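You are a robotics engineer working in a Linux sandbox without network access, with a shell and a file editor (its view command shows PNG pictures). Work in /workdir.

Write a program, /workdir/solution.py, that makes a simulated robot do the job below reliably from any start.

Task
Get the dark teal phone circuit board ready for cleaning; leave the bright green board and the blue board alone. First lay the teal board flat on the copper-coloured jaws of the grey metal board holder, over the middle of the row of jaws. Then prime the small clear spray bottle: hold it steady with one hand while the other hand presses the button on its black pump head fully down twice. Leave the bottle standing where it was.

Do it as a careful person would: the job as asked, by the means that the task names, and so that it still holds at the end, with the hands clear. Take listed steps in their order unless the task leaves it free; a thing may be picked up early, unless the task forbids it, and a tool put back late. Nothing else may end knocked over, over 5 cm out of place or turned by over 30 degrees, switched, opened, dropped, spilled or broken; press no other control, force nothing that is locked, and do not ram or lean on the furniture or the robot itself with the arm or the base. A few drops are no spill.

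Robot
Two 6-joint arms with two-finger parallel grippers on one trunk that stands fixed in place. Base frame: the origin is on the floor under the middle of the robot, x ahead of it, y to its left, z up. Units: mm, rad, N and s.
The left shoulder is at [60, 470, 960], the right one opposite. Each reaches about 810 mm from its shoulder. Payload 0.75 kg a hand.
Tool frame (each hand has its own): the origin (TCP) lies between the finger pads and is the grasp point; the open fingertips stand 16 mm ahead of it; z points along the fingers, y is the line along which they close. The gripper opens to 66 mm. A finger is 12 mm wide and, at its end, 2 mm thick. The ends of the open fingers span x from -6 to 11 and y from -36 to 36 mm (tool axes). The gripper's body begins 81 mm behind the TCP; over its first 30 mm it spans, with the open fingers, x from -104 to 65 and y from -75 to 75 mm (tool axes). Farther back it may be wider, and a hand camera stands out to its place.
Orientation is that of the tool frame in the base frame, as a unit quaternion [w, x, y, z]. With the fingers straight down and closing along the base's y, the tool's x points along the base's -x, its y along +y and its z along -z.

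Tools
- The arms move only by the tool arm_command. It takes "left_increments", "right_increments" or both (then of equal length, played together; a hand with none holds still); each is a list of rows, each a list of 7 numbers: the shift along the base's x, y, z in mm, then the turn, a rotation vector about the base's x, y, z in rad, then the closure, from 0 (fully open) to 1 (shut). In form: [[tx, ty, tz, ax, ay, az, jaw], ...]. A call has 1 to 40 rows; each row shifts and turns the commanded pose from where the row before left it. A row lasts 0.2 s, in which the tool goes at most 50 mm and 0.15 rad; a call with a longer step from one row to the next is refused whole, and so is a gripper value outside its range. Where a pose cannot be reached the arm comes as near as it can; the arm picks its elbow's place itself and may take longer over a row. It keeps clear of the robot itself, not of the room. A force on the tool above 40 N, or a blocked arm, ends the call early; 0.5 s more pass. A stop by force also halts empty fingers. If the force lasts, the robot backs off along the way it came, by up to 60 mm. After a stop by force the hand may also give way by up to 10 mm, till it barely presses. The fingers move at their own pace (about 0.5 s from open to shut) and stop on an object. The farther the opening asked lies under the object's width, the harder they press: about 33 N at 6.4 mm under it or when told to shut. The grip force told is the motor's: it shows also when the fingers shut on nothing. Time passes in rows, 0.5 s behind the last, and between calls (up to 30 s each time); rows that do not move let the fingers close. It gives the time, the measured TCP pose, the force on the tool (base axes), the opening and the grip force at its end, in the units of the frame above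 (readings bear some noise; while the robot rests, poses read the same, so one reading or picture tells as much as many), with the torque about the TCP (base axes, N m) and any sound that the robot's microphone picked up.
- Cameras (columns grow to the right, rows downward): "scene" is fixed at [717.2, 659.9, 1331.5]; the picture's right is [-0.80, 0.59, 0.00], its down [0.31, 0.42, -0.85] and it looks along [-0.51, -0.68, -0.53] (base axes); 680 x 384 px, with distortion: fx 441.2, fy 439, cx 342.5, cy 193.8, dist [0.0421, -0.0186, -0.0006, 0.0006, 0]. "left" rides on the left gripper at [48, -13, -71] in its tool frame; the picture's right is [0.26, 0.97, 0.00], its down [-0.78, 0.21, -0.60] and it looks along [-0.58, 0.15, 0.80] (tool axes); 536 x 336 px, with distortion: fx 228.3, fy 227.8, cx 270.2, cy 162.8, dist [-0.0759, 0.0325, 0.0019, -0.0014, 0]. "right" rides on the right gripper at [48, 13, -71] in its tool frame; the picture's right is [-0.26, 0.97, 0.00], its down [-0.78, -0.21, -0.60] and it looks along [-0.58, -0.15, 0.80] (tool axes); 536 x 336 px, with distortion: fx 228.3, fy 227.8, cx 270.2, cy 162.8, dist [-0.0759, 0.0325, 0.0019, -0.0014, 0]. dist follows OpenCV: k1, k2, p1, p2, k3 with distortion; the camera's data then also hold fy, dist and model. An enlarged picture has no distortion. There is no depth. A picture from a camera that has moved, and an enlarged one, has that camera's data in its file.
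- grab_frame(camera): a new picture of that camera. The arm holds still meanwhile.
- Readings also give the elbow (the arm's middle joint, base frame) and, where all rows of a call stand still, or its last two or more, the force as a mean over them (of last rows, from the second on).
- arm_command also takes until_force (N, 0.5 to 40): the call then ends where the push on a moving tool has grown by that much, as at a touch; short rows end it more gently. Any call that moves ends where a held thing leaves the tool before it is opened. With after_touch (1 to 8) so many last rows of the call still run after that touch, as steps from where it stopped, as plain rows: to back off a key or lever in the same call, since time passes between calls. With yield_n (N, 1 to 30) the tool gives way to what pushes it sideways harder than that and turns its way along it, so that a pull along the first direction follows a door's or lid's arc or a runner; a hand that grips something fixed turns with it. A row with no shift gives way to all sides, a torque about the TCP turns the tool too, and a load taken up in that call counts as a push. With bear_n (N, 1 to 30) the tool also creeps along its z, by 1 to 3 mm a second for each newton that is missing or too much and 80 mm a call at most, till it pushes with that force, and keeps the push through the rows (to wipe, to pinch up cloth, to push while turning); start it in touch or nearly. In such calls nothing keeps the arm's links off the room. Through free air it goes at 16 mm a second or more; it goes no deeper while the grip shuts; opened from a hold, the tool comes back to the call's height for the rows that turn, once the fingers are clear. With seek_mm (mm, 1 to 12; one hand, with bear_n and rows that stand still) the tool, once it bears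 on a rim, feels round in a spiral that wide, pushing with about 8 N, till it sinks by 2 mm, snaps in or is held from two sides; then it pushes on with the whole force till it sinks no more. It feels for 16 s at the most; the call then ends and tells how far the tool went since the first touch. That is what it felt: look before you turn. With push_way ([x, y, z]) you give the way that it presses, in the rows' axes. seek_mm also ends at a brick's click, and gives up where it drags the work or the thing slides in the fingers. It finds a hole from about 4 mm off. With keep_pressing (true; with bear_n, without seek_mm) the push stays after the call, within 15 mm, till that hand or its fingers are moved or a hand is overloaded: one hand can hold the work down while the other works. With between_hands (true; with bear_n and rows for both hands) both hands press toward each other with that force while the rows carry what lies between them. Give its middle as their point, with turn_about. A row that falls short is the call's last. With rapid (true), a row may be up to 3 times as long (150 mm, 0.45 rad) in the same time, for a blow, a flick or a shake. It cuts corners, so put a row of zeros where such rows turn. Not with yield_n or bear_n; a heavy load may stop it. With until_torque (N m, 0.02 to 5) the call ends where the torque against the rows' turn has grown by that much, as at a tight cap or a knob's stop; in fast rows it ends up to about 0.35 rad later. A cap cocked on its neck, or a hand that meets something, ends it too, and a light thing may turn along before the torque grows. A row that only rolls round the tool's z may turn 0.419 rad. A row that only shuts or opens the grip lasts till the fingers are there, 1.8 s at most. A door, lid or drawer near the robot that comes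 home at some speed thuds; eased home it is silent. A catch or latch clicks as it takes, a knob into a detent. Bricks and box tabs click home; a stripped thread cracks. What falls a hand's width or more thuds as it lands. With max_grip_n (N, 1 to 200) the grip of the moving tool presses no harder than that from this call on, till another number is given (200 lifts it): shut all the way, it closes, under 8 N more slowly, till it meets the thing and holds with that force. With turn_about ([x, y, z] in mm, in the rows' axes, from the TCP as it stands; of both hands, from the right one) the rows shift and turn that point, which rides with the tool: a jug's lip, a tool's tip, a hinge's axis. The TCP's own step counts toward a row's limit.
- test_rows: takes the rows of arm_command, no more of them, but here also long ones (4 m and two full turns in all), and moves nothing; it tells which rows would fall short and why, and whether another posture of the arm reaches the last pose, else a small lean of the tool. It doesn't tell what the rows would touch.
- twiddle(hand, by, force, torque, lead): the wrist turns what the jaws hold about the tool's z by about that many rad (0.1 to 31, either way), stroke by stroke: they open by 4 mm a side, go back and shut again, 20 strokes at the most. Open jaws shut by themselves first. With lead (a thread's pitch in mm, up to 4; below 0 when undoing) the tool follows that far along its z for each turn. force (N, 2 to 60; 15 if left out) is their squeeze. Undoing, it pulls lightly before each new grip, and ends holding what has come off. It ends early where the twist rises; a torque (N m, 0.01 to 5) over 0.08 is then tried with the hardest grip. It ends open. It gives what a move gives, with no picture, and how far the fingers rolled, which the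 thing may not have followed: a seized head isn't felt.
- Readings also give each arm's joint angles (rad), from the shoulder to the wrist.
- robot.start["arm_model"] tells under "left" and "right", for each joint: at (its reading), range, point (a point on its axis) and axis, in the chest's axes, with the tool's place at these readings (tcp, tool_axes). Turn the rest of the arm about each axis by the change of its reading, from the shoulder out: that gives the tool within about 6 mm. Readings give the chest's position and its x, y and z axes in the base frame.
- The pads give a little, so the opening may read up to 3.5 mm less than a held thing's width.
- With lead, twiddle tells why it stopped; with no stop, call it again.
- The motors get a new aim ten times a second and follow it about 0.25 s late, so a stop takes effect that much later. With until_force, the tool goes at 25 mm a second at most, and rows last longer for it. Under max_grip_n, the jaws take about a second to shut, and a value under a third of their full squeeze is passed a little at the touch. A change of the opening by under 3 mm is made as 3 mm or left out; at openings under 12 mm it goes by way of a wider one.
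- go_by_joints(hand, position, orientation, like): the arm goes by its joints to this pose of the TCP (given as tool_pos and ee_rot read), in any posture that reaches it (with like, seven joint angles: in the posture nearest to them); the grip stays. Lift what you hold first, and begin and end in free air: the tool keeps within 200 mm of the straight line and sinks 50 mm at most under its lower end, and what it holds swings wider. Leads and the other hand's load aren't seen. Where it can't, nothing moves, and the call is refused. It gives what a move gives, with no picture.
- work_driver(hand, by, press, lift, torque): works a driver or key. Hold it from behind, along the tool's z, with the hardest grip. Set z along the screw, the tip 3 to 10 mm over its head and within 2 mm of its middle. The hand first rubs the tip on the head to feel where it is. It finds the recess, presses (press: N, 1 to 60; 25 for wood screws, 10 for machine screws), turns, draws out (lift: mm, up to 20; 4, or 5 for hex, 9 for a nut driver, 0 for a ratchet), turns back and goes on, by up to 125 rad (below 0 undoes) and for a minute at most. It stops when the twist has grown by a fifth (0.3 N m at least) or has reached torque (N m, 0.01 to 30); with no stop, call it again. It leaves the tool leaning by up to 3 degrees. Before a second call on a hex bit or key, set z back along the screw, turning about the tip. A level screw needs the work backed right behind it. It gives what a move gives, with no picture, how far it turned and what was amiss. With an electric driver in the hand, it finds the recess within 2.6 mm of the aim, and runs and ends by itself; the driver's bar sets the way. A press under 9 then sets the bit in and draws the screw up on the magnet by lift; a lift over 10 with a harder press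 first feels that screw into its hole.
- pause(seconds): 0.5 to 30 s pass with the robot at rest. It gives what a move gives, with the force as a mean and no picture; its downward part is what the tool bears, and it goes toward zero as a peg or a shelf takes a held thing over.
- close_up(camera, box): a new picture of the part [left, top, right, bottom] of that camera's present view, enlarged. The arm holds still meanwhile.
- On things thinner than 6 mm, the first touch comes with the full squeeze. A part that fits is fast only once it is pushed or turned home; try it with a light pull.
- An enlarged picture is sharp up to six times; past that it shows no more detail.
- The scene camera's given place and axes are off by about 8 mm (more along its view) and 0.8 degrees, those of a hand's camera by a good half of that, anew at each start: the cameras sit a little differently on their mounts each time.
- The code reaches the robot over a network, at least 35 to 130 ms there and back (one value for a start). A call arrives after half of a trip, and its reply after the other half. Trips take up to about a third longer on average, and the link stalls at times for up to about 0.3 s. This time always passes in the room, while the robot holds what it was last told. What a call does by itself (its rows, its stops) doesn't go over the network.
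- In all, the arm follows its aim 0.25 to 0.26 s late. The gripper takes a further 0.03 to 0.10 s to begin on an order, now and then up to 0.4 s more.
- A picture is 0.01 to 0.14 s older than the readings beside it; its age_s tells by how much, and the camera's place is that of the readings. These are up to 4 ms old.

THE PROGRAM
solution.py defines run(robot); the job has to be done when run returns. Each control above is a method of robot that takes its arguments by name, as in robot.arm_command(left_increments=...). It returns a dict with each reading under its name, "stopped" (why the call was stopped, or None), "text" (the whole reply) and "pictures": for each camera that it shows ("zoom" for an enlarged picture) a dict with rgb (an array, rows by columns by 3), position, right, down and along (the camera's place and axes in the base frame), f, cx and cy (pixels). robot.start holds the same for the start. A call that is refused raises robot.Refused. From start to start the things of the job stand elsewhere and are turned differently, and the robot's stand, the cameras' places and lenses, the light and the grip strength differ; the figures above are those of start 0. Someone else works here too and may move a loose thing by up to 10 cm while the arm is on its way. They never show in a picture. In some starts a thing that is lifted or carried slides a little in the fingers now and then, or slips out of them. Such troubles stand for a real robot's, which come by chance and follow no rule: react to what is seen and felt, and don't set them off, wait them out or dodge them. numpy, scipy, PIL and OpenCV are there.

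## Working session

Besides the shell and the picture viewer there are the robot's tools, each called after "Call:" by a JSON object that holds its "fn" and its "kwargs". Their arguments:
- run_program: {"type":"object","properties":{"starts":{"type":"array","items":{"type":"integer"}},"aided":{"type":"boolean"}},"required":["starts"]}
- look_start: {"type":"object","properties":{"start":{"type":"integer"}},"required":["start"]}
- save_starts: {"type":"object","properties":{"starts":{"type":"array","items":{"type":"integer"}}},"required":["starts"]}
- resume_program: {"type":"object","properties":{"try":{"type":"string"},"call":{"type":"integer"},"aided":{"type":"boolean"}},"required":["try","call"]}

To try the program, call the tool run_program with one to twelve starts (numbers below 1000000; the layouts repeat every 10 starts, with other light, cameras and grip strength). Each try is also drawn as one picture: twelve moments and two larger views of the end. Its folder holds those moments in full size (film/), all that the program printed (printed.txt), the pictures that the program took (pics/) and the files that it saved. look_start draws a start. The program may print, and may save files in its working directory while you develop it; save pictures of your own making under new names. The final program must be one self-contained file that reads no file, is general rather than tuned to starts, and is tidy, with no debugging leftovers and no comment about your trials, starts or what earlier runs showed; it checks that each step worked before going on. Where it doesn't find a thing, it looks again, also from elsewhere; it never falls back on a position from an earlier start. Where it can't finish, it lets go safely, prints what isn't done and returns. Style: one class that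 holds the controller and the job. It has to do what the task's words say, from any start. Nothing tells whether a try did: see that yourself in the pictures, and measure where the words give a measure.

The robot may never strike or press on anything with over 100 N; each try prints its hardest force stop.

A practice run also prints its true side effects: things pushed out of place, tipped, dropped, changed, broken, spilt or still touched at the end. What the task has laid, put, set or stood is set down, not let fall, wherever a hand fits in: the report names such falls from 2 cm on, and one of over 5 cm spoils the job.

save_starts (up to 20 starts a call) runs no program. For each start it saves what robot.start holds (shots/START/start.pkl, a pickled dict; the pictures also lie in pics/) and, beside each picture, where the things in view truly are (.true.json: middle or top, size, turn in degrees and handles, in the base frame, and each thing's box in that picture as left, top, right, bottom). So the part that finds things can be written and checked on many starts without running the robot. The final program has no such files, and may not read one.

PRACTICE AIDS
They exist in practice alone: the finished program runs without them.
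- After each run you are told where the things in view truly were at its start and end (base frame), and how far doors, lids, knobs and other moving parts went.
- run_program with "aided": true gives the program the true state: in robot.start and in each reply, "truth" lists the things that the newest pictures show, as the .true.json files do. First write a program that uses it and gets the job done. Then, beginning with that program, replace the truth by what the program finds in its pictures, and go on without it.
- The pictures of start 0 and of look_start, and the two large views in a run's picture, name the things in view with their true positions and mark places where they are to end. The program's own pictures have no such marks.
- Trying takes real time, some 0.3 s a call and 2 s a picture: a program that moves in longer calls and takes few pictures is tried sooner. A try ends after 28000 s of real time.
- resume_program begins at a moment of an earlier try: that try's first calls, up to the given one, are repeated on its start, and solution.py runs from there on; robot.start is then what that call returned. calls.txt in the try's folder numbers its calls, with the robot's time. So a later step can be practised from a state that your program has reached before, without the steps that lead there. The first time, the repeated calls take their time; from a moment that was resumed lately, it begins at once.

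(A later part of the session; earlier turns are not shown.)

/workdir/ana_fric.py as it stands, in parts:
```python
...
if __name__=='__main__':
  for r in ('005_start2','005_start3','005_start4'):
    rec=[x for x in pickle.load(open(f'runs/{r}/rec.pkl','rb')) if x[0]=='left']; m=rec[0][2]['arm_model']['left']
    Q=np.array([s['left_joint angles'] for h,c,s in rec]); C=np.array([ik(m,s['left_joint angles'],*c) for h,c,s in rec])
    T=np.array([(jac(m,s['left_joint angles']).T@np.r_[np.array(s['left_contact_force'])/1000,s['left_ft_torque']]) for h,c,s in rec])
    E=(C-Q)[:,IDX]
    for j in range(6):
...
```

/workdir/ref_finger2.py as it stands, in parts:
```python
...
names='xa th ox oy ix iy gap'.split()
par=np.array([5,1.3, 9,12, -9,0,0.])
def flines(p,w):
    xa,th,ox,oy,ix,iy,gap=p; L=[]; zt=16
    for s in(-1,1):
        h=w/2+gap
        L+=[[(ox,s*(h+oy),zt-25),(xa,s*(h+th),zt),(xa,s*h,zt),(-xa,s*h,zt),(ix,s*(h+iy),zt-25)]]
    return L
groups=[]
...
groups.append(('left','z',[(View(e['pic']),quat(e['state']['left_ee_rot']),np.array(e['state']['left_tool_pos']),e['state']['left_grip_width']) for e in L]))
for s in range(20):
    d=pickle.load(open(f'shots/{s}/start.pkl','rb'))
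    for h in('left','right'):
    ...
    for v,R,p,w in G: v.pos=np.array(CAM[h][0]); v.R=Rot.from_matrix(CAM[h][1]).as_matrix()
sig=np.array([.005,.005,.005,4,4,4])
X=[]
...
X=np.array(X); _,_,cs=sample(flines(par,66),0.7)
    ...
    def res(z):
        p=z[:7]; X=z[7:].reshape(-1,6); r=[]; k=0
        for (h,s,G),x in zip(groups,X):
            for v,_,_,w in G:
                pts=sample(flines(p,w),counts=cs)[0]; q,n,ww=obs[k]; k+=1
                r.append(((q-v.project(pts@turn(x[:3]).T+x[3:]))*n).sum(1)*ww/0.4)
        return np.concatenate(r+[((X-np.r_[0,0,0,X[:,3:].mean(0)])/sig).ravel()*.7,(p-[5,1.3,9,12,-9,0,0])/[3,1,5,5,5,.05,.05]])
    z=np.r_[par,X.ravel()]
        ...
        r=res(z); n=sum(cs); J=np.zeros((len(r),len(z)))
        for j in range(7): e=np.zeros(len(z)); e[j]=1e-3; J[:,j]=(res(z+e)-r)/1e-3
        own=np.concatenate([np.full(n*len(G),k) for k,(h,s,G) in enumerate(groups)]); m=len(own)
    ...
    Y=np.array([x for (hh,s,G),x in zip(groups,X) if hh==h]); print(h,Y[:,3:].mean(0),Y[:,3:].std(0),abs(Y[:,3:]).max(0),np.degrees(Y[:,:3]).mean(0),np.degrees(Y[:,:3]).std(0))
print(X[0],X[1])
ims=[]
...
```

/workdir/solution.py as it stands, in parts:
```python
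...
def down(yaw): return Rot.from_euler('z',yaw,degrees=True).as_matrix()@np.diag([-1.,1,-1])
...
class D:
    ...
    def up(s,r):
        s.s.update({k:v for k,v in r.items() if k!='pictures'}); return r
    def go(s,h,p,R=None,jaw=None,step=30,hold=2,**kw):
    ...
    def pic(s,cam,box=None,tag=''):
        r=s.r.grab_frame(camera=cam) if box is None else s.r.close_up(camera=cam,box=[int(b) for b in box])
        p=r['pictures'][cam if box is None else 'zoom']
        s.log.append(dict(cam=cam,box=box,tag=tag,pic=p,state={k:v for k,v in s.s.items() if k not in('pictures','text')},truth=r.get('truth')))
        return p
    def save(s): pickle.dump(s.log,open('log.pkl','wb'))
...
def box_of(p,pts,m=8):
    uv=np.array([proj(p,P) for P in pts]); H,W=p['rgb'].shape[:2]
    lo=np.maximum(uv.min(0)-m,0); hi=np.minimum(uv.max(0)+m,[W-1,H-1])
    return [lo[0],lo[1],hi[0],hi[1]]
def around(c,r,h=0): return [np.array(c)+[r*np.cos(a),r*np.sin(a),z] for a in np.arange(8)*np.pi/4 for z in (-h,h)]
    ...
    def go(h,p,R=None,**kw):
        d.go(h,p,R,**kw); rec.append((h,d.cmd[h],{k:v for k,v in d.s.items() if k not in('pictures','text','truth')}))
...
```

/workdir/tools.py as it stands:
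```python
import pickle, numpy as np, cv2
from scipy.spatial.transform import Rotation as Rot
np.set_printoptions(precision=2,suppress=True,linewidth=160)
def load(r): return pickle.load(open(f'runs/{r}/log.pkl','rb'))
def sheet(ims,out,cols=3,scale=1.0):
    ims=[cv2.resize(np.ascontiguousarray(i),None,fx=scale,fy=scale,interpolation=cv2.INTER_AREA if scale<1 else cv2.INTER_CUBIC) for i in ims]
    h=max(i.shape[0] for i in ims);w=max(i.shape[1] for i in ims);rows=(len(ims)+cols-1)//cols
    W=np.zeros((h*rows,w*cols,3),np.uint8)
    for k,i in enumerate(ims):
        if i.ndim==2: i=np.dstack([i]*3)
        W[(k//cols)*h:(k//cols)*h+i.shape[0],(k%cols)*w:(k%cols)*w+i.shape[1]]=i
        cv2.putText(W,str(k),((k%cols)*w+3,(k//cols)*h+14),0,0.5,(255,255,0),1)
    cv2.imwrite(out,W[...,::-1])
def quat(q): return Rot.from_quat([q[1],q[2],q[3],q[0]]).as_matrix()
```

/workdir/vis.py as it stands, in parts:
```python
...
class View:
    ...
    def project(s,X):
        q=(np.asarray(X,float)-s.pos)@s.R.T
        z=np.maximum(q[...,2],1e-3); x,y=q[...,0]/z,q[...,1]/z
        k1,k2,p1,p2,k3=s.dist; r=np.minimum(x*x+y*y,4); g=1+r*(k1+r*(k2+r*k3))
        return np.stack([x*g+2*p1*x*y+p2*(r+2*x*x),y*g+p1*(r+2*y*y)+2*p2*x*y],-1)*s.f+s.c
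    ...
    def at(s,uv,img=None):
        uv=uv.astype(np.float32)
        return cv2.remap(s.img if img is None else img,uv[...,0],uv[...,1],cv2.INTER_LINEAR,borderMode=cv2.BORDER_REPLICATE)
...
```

View /workdir/pics/a.png

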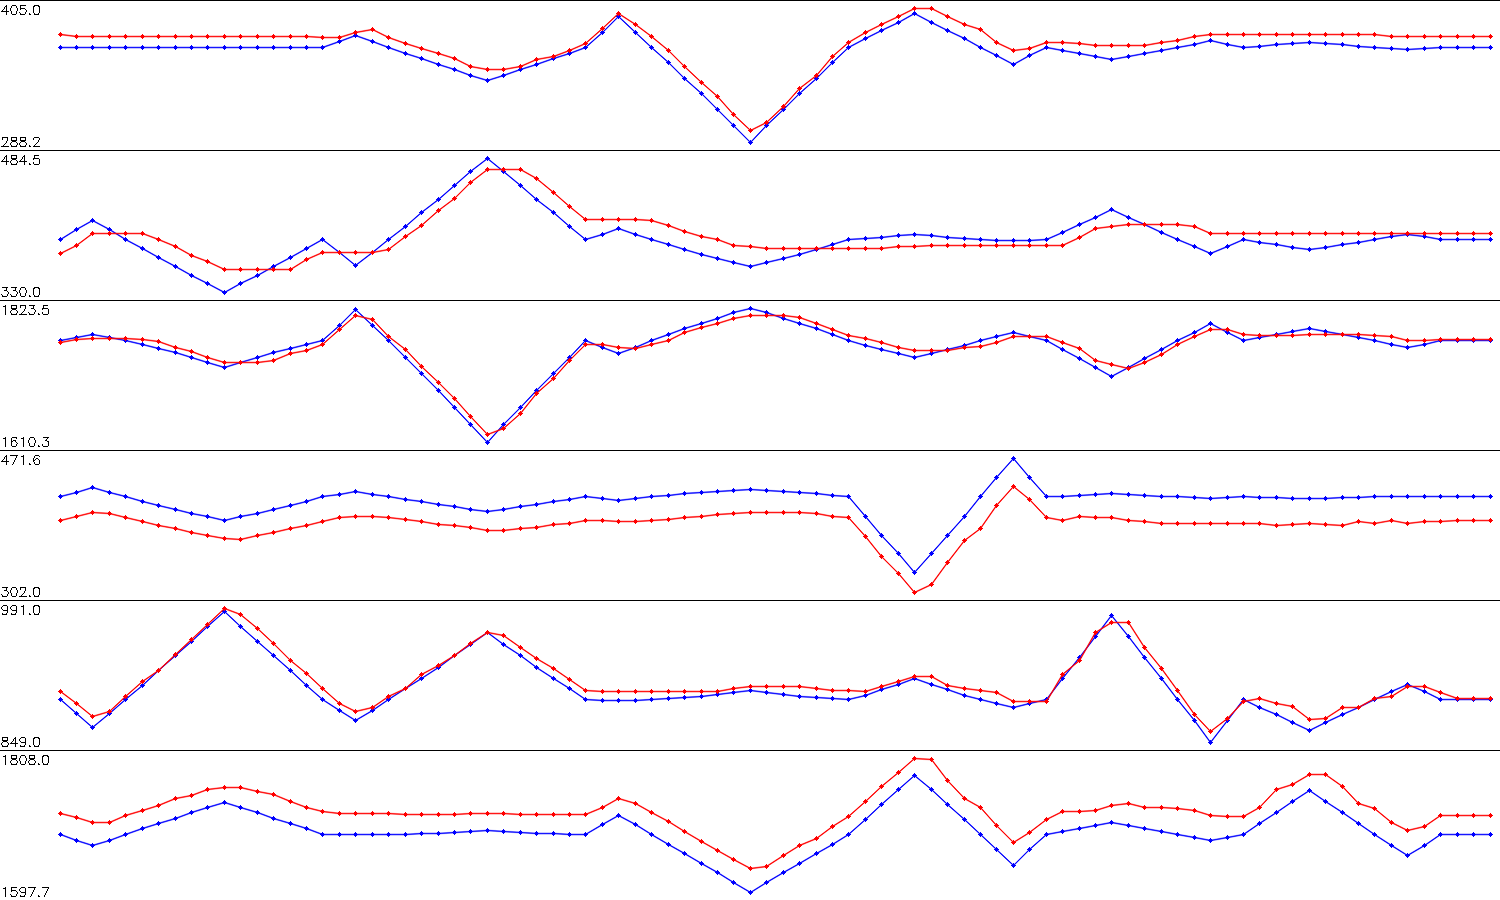

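```bash
cd /workdir; python3 - <<'EOF'
s=open('ref_finger2.py').read()
s=s.replace("par=np.array([5,1.3, 9,12, -9,0,0.])","par=np.array([5,1.5,10.7,10,-11,1,0.2,0,0,0,0]); P0=par.copy(); PS=np.array([3,1,5,5,5,3,1,1,1,1,1.]); NP=len(par)")
s=s.replace("xa,th,ox,oy,ix,iy,gap=p;","xa,th,ox,oy,ix,iy,gap,dz,dy,dx,as_=p;")
s=s.replace("[[(ox,s*(h+oy),zt-25),(xa,s*(h+th),zt),(xa,s*h,zt),(-xa,s*h,zt),(ix,s*(h+iy),zt-25)]]","[[(2.5+ox,s*(h+oy),zt-25),(2.5+xa+dx,s*(h+th),zt),(2.5+xa,s*h,zt),(2.5-xa,s*(h+dy),zt+dz),(2.5+ix,s*(h+iy),zt-25)]]")
s=s.replace("for s in range(20):","""for r in ('005_start2','005_start3','005_start4'):
    for h in('left','right'):
        L=[e for e in load(r) if e['cam']==h]
        groups.append((h,r,[(View(e['pic']),None,None,e['state'][h+'_grip_width']) for e in L[:6]]))
for s in range(20):""")
s=s.replace("z[:7]","z[:NP]").replace("z[7:]","z[NP:]").replace("range(7)","range(NP)").replace("7+j::6","NP+j::6").replace("7+6*own","NP+6*own").replace("(p-[5,1.3,9,12,-9,0,0])/[3,1,5,5,5,.05,.05]","(p-P0)/PS")
s=s.replace("print(X[0],X[1])","""
for k in range(7): 
    h,n,G=groups[k]; print(h,n,np.degrees(X[k,:3]),X[k,3:],' start pic:',[(np.degrees(x[:3]),x[3:]) for (hh,s,_),x in zip(groups,X) if hh==h and str(s)==(n[-1] if k else '0')])
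""").replace("sig=np.array([.005,.005,.005,4,4,4])","sig=np.array([.006,.006,.006,4,4,4])")
open('ref_finger3.py','w').write(s)
EOF
time python3 ref_finger3.py
```

```text
2 [  4.89   1.67   9.94  12.03 -13.46   2.12   0.05  -0.39  -0.16  -0.12   0.  ] 0.09683192294594734
1.5 [  4.91   1.73   9.82  12.46 -13.78   2.29   0.05  -0.36  -0.15  -0.17   0.  ] 0.09204582683642931
1 [  4.91   1.73   9.8   12.47 -13.79   2.29   0.05  -0.35  -0.15  -0.18   0.  ] 0.0875115405188952
1 [  4.91   1.73   9.8   12.47 -13.8    2.29   0.05  -0.35  -0.15  -0.18   0.  ] 0.0876725645262593
0.7 [  4.91   1.73   9.8   12.47 -13.79   2.29   0.05  -0.35  -0.15  -0.18   0.  ] 0.08619562313125062
0.5 [  4.91   1.73   9.8   12.47 -13.79   2.29   0.05  -0.36  -0.15  -0.18   0.  ] 0.08504105474849469
0.5 [  4.91   1.72   9.8   12.47 -13.79   2.29   0.05  -0.36  -0.15  -0.18   0.  ] 0.08527923743537782
left [ 1.02 -0.23  0.27] [3.6  3.45 4.57] [9.88 7.42 8.43] [ 0.18 -0.03  0.06] [0.27 0.29 0.18]
right [ 1.91 -0.97  0.92] [3.26 2.77 4.91] [ 8.59  8.52 11.21] [ 0.06  0.03 -0.19] [0.41 0.26 0.59]
left z [ 0.5  -0.4  -0.02] [-1.16 -5.65 -2.09]  start pic: [(array([ 0.69, -0.3 ,  0.05]), array([-0.99, -5.7 , -2.47]))]
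left 005_start2 [ 0.11 -0.    0.12] [-1.69 -3.15  1.6 ]  start pic: [(array([0.21, 0.11, 0.1 ]), array([-1.6 , -3.25,  1.39]))]
right 005_start2 [ 0.53  0.14 -0.39] [ 3.82 -2.43 -4.39]  start pic: [(array([ 0.55,  0.18, -0.38]), array([ 3.95, -2.49, -4.55]))]
left 005_start3 [0.23 0.24 0.12] [ 2.06 -0.67  5.16]  start pic: [(array([0.14, 0.23, 0.01]), array([ 2.11, -0.84,  4.83]))]
right 005_start3 [-0.68 -0.22 -0.43] [1.2  0.07 8.67]  start pic: [(array([-0.86, -0.04, -0.46]), array([ 1.32, -0.02,  8.38]))]
left 005_start4 [0.08 0.37 0.12] [-5.83 -0.31  7.31]  start pic: [(array([0.12, 0.42, 0.07]), array([-5.65, -0.48,  6.75]))]
right 005_start4 [ 0.32 -0.21 -0.29] [ 2.04 -2.45  0.76]  start pic: [(array([ 0.25, -0.24, -0.28]), array([ 2.21, -2.5 ,  0.42]))]
real	0m12.403s
user	0m13.247s
sys	0m0.726s
```

```bash
cd /workdir; cat devlib.txt > solution.py; cat >> solution.py <<'EOF'
def frame(az,pitch):
    z=np.array([np.cos(az)*np.cos(pitch),np.sin(az)*np.cos(pitch),-np.sin(pitch)]); y=np.array([-np.sin(az),np.cos(az),0]); return np.c_[np.cross(y,z),y,z]
def q4(R): q=Rot.from_matrix(R).as_quat(); return [float(q[3]),*map(float,q[:3])]
def run(robot):
    d=D(robot)
    bt=np.array(d.T['small spray bottle']['centre']); sc=robot.start['pictures']['scene']
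    d.pic('scene',box_of(sc,around(bt+[0,0,14],22,68)),'sbottle')
    def jump(h,p,R,like):
        r=d.up(robot.go_by_joints(hand=h,position=[float(x) for x in p],orientation=q4(R),like=like)); d.cmd[h]=(np.array(p,float),R); print(h,r['t'],r[h+'_tool_pos'],p,r[h+'_joint angles'],r['stopped'])
    azr=np.arctan2(bt[1]+470,bt[0]-60); azl=np.arctan2(bt[1]-470,bt[0]-60)
    d.go('left',[300,330,1050])
    R=frame(azr,np.radians(80)); top=np.array([bt[0],bt[1],872])
    for dist in (120,70,45):
        d.go('right',top-R[:,2]*dist+[0,0,10],R); p=d.pic('right',tag='bottle'); d.pic('right',box_of(p,around(bt+[0,0,14],28,68)),'bottlez')
    d.go('right',[300,-330,1050],down(0))
    R=frame(azl,np.radians(15)); c=np.array([bt[0],bt[1],850])
    jump('left',c-R[:,2]*150+[0,0,60],R,[float(-azl),0.5,0,1.8,0,-0.6,0])
    for dist in (120,80,50):
        d.go('left',c-R[:,2]*dist,R); p=d.pic('left',tag='bottle'); d.pic('left',box_of(p,around(bt+[0,0,14],28,68)),'bottlez')
    d.pic('scene',box_of(sc,around(c-R[:,2]*120,130,80)),'grip')
    d.go('left',c-R[:,2]*150+[0,0,60],R)
    R=frame(np.radians(-20),np.radians(15))
    d.go('left',[530,300,890],R); d.go('left',[530,300,820],R)
    d.pic('scene',box_of(sc,around([450,320,830],130,80)),'grip')
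    for z in range(812,755,-8): d.go('left',[530,300,z],R,hold=1)
    d.pic('scene',box_of(sc,around([450,320,810],130,80)),'grip')
    d.go('left',[530,300,900],R)
    d.save()
EOF
```

```text
(no output)
```

Call:
{"fn": "run_program", "kwargs": {"starts": [5], "aided": true}}

```text
start 5: the program ran to its end; ended at 35 s after 37 calls; force stops 2, the hardest at 40 N; side effects: none; picture: runs/006_start5/film.png
truly, at the start (base frame, mm): phone mainboard middle [456.0, 244.0, 742.0], turned 25.0 degrees; board holder jaws top [521.0, 50.0, 760.0], turned -90.0 degrees; small spray bottle middle [480.0, -100.0, 792.0], turned -90.0 degrees; spray button middle [480.0, -100.0, 865.0], slid to -0.0 (shut 0.0, open 4.0); spray pump head middle [480.0, -100.0, 800.0], turned -90.0 degrees; chip clamp lever middle [469.0, 33.0, 757.0], turned to 0.0 degrees (shut 0.0, open 80.0); right holder jaw middle [521.0, 21.0, 757.0], slid to -0.0 (shut -4.0, open 16.0); circuit board holder middle [501.0, 50.0, 752.0], turned -90.0 degrees; chip clamp slider middle [473.0, 95.0, 757.0], slid to 0.0 (shut 0.0, open 20.0); left holder jaw middle [521.0, 79.0, 757.0], slid to 0.0 (shut -4.0, open 16.0); holder screw knob middle [521.0, 93.0, 751.0], turned to 0.0 degrees (shut -480.0, open 1920.0)
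truly, at the end (base frame, mm): phone mainboard middle [456.0, 244.0, 742.0], turned 25.0 degrees; board holder jaws top [521.0, 50.0, 760.0], turned -90.0 degrees; small spray bottle middle [480.0, -100.0, 792.0], turned -90.0 degrees; spray button middle [480.0, -100.0, 865.0], slid to -0.0 (shut 0.0, open 4.0); holder screw knob middle [521.0, 93.0, 751.0], turned to 0.0 degrees (shut -480.0, open 1920.0); chip clamp slider middle [473.0, 95.0, 757.0], slid to 0.0 (shut 0.0, open 20.0); left holder jaw middle [521.0, 79.0, 757.0], slid to 0.0 (shut -4.0, open 16.0); circuit board holder middle [501.0, 50.0, 752.0], turned -90.0 degrees; chip clamp lever middle [469.0, 33.0, 757.0], turned to 0.0 degrees (shut 0.0, open 80.0); right holder jaw middle [521.0, 21.0, 757.0], slid to -0.0 (shut -4.0, open 16.0); cross precision screwdriver middle [771.0, 90.0, 746.0], turned -6.0 degrees; spray pump head middle [480.0, -100.0, 800.0], turned -90.0 degrees; flat precision screwdriver middle [756.0, 44.0, 746.0], turned 14.0 degrees
truly, parts that move: spray button slides from 0 (shut) to 4 (open) mm: -0 at the start, -0 to -0 on the way, -0 at the end; chip clamp lever turns from 0 (shut) to 80 (open) degrees: 0 at the start, 0 to 0 on the way, 0 at the end; right holder jaw slides from -4 (shut) to 16 (open) mm: -0 at the start, -0 to -0 on the way, -0 at the end; chip clamp slider slides from 0 (shut) to 20 (open) mm: 0 at the start, 0 to 0 on the way, 0 at the end; left holder jaw slides from -4 (shut) to 16 (open) mm: 0 at the start, 0 to 0 on the way, 0 at the end; holder screw knob turns from -480 (shut) to 1920 (open) degrees: 0 at the start, 0 to 0 on the way, 0 at the end
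.69 881.06] err [-4.24  4.69 -8.76] rot [1.12 0.9  0.31] F [-6.2, 10.4, 6.6] w 66.0 0.1 None []
left t 16.6 cmd [434.16 -37.79 870.71] err [-4.16  4.59 -9.01] rot [0.97 0.62 0.29] F [-9.1, 14.0, 5.8] w 66.0 0.1 None []
left t 18.0 cmd [451.35 -61.12 862.94] err [-3.65  4.22 -9.64] rot [1.   0.68 0.33] F [-11.0, 15.1, 4.9] w 66.0 0.0 None []
left t 20.2 cmd [394.05  16.64 948.82] err [ -1.05  -1.84 -24.12] rot [2.09 1.26 0.09] F [8.4, -13.2, -10.2] w 66.0 0.2 None []
left t 23.3 cmd [530 300 890] err [-2.6 -0.2 -3.3] rot [ 0.64  0.66 -0.36] F [-5.4, -0.5, 7.4] w 66.0 0.1 None []
left t 24.9 cmd [530 300 820] err [-4.6  2.2 -4.5] rot [0.38 1.03 0.25] F [-8.1, 3.0, 10.5] w 66.0 0.1 None []
left t 25.9 cmd [530 300 812] err [-3.8  2.3 -4.6] rot [0.38 1.03 0.25] F [-7.9, 3.5, 10.4] w 66.0 0.1 None []
left t 26.8 cmd [530 300 804] err [-3.9  2.4 -4.9] rot [0.38 1.03 0.25] F [-8.3, 3.0, 11.0] w 66.0 0.1 None []
left t 27.8 cmd [530 300 796] err [-4.2  2.1 -4.4] rot [0.38 1.03 0.25] F [-6.8, 4.1, 10.4] w 66.0 0.2 None []
left t 28.7 cmd [530 300 788] err [-3.1  2.1 -4.4] rot [0.33 0.78 0.26] F [-5.3, 3.7, 10.2] w 66.0 0.2 None []
left t 29.7 cmd [530 300 780] err [-2.5  1.6  3.1] rot [0.08 0.25 0.28] F [-15.9, 6.7, 25.4] w 66.0 0.0 None []
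left t 30.7 cmd [530 300 772] err [-0.1  0.8 13.2] rot [-0.57 -0.64  0.35] F [-0.7, -0.6, 3.2] w 66.0 0.0 stopped in row 2 (left hand): the force on the tool passed its limit at 40 N (the readings are from after the stop); the commanded pose is now the measured one ['stops so far: 1, the hardest at 40 N', 'stopped in row 2 (left hand): the force on the tool passed its limit at 40 N (the readings are from after the stop); the commanded pose is now the measured one']
left t 31.6 cmd [530 300 764] err [-0.1  1.  21.9] rot [-0.73 -1.03  0.29] F [-11.8, 4.2, 17.3] w 66.0 0.1 None ['stops so far: 1, the hardest at 40 N']
left t 32.7 cmd [530 300 756] err [ 2.6  0.2 31.7] rot [-1.49 -2.13  0.43] F [-0.5, -0.1, -0.4] w 66.0 0.0 stopped in row 2 (left hand): the force on the tool passed its limit at 40 N (the readings are from after the stop); the commanded pose is now the measured one ['stops so far: 2, the hardest at 40 N', 'stopped in row 2 (left hand): the force on the tool passed its limit at 40 N (the readings are from after the stop); the commanded pose is now the measured one']
left t 34.7 cmd [530 300 900] err [ 5.7 -0.7 21. ] rot [-0.94 -0.9   0.39] F [11.5, -3.9, -11.3] w 66.0 0.1 None ['stops so far: 2, the hardest at 40 N']
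```

```bash
cd /workdir; head -8 runs/006_start5/printed.txt; python3 -c "
from tools import *
L=load('006_start5')
sheet([e['pic']['rgb'] for e in L if e['tag'] in('sbottle','bottlez','grip')],'pics/a.png',3,0.8)
"
```

```text
left t 2.2 cmd [ 300  330 1050] err [-0.7 -0.6  0.1] rot [0.11 0.69 0.  ] F [12.3, -9.1, 5.2] w 66.0 0.0 None []
right t 4.4 cmd [ 464.36 -113.77 1000.18] err [-3.56 -1.23  3.22] rot [0.38 0.94 0.3 ] F [-16.1, -12.6, -4.7] w 66.0 0.0 None []
right t 5.9 cmd [ 470.88 -108.04  950.94] err [-2.08 -0.46  5.76] rot [0.8  0.48 0.34] F [1.8, 1.4, 5.9] w 66.0 0.1 None []
right t 7.2 cmd [ 474.14 -105.17  926.32] err [-2.14 -1.23  6.48] rot [0.8  0.48 0.34] F [1.9, 3.1, 6.3] w 66.0 0.1 None []
right t 10.5 cmd [ 300 -330 1050] err [1.4 0.7 0.4] rot [0.57 0.   0.34] F [11.1, 6.8, 4.0] w 66.0 0.0 None []
left 13.5 [395.4, 17.5, 946.6] [394.05  16.64 948.82] [0.934, 0.372, 0.0, 2.011, 0.007, -0.538, -0.005] None
left t 15.1 cmd [411.24  -6.69 881.06] err [-4.24  4.69 -8.76] rot [1.12 0.9  0.31] F [-6.2, 10.4, 6.6] w 66.0 0.1 None []
left t 16.6 cmd [434.16 -37.79 870.71] err [-4.16  4.59 -9.01] rot [0.97 0.62 0.29] F [-9.1, 14.0, 5.8] w 66.0 0.1 None []
```

View /workdir/pics/a.png

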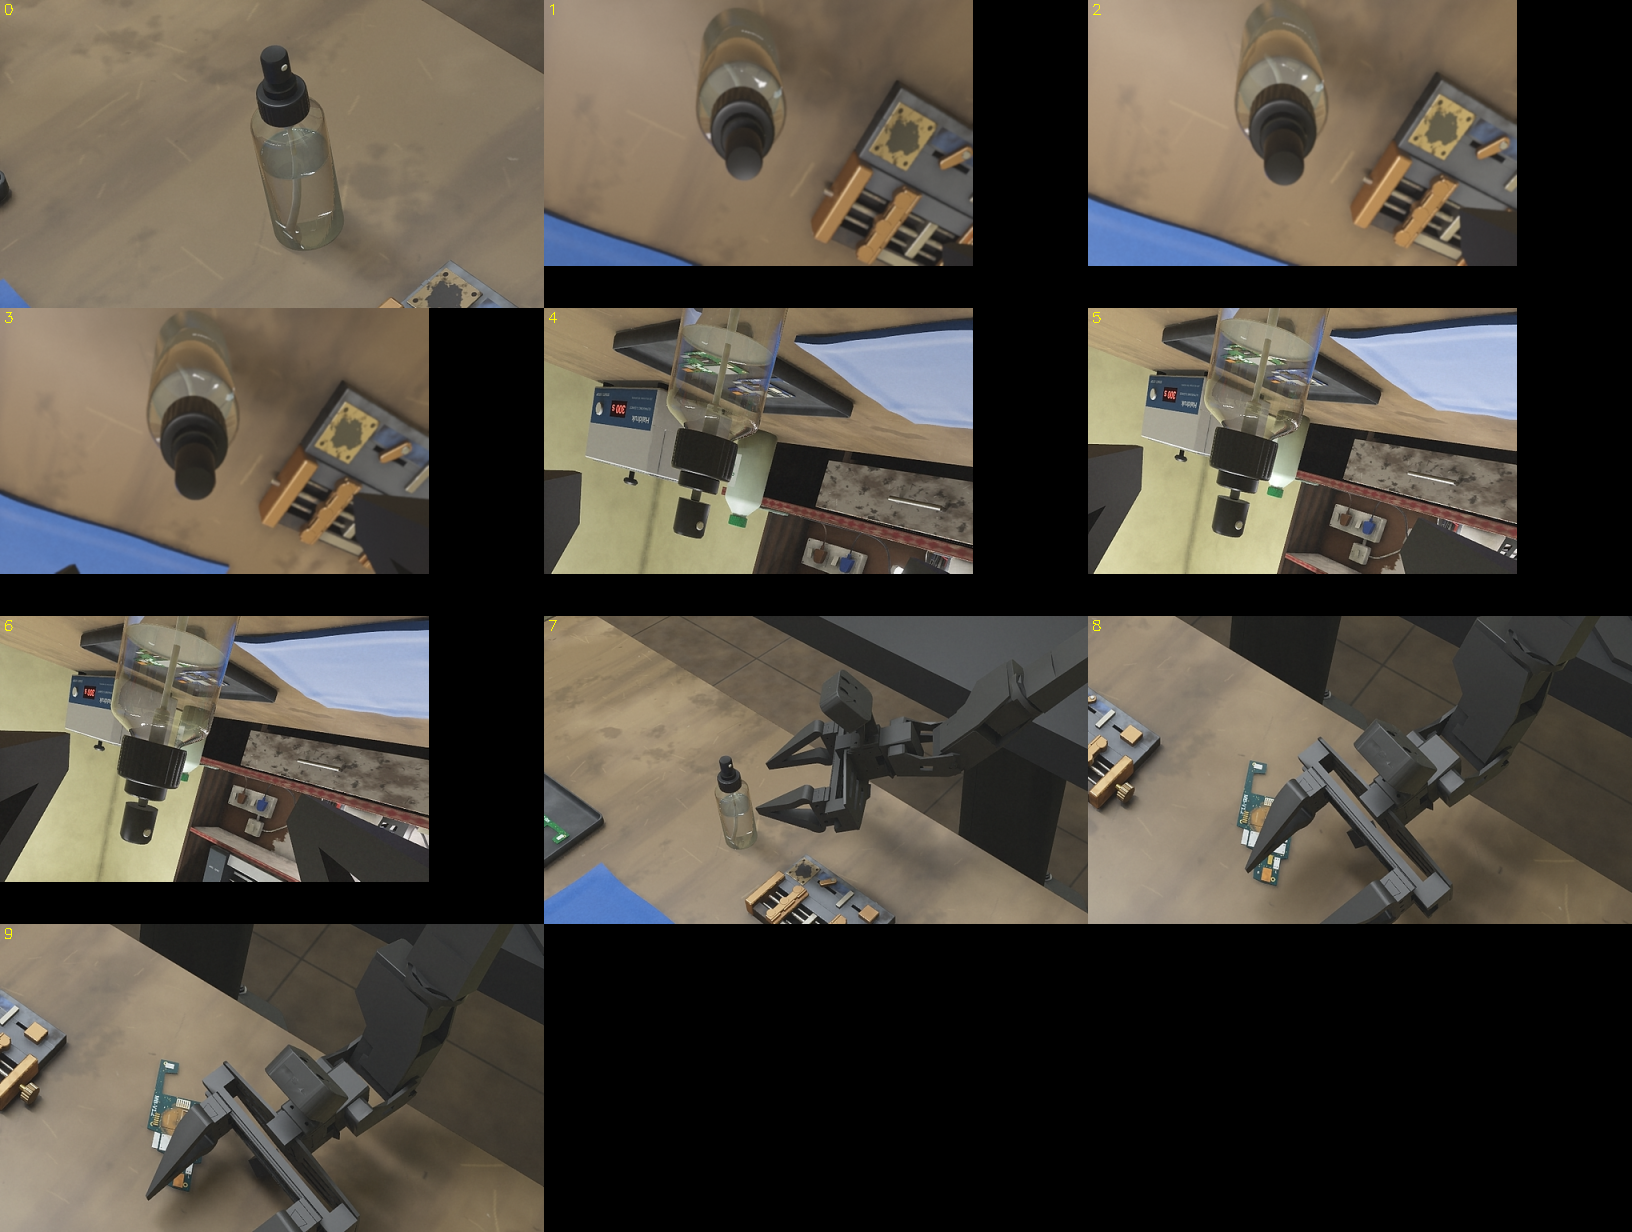

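```bash
cd /workdir; python3 - <<'EOF'
from tools import *
from vis import *
L=[e for e in load('006_start5') if e['tag'] in('sbottle','bottlez')]
ims=[]
for k in (4,6,0):
    v=View(L[k]['pic']); c=np.array([480,-100,740.]); d=c-v.pos; d[2]=0; d/=np.linalg.norm(d); r=np.cross(d,[0,0,1])
    S=6; a,z=np.meshgrid((np.arange(80*S)-40*S)/S,150-np.arange(165*S)/S)
    X=c+a[...,None]*r+z[...,None]*np.array([0,0,1.]); im=v.at(v.project(X),v.rgb); im=(255*(im/255.)**.7).astype(np.uint8)
    for zz in range(0,150,10): cv2.line(im,(0,(150-zz)*S),(15,(150-zz)*S),(255,0,0)); cv2.putText(im,str(zz),(17,(150-zz)*S+4),0,.4,(255,0,0))
    ims.append(im); print(v.pos)
sheet(ims,'pics/a.png',3)
# stand corners by triangulation
def ray(s,u):
    v=View(pickle.load(open(f'shots/{s}/start.pkl','rb'))['pictures']['scene'])
    K=np.array([[v.f[0],0,v.c[0]],[0,v.f[1],v.c[1]],[0,0,1]]); x=cv2.undistortPoints(np.array([[u]],float),K,v.dist)[0,0]; d=np.r_[x,1]@v.R
    return v.pos,d/np.linalg.norm(d)
def tri(obs):
    A=0;b=0
    for s,u in obs:
        o,d=ray(s,u); M=np.eye(3)-np.outer(d,d); A=A+M; b=b+M@o
    return np.linalg.solve(A,b)
print(tri([(0,(246,103)),(1,(108,85)),(7,(130,143)),(10,(117,118)),(5,(215,86))]))
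print(tri([(0,(247,121)),(1,(114,103)),(7,(135,161)),(10,(124,138)),(5,(217,104))]))
EOF
```

```text
[347.6  57.5 846.1]
[388.7   2.6 826.6]
[ 815.5  425.2 1453.4]
[ 190.56 -568.62  854.19]
[ 195.28 -567.89  799.01]
```

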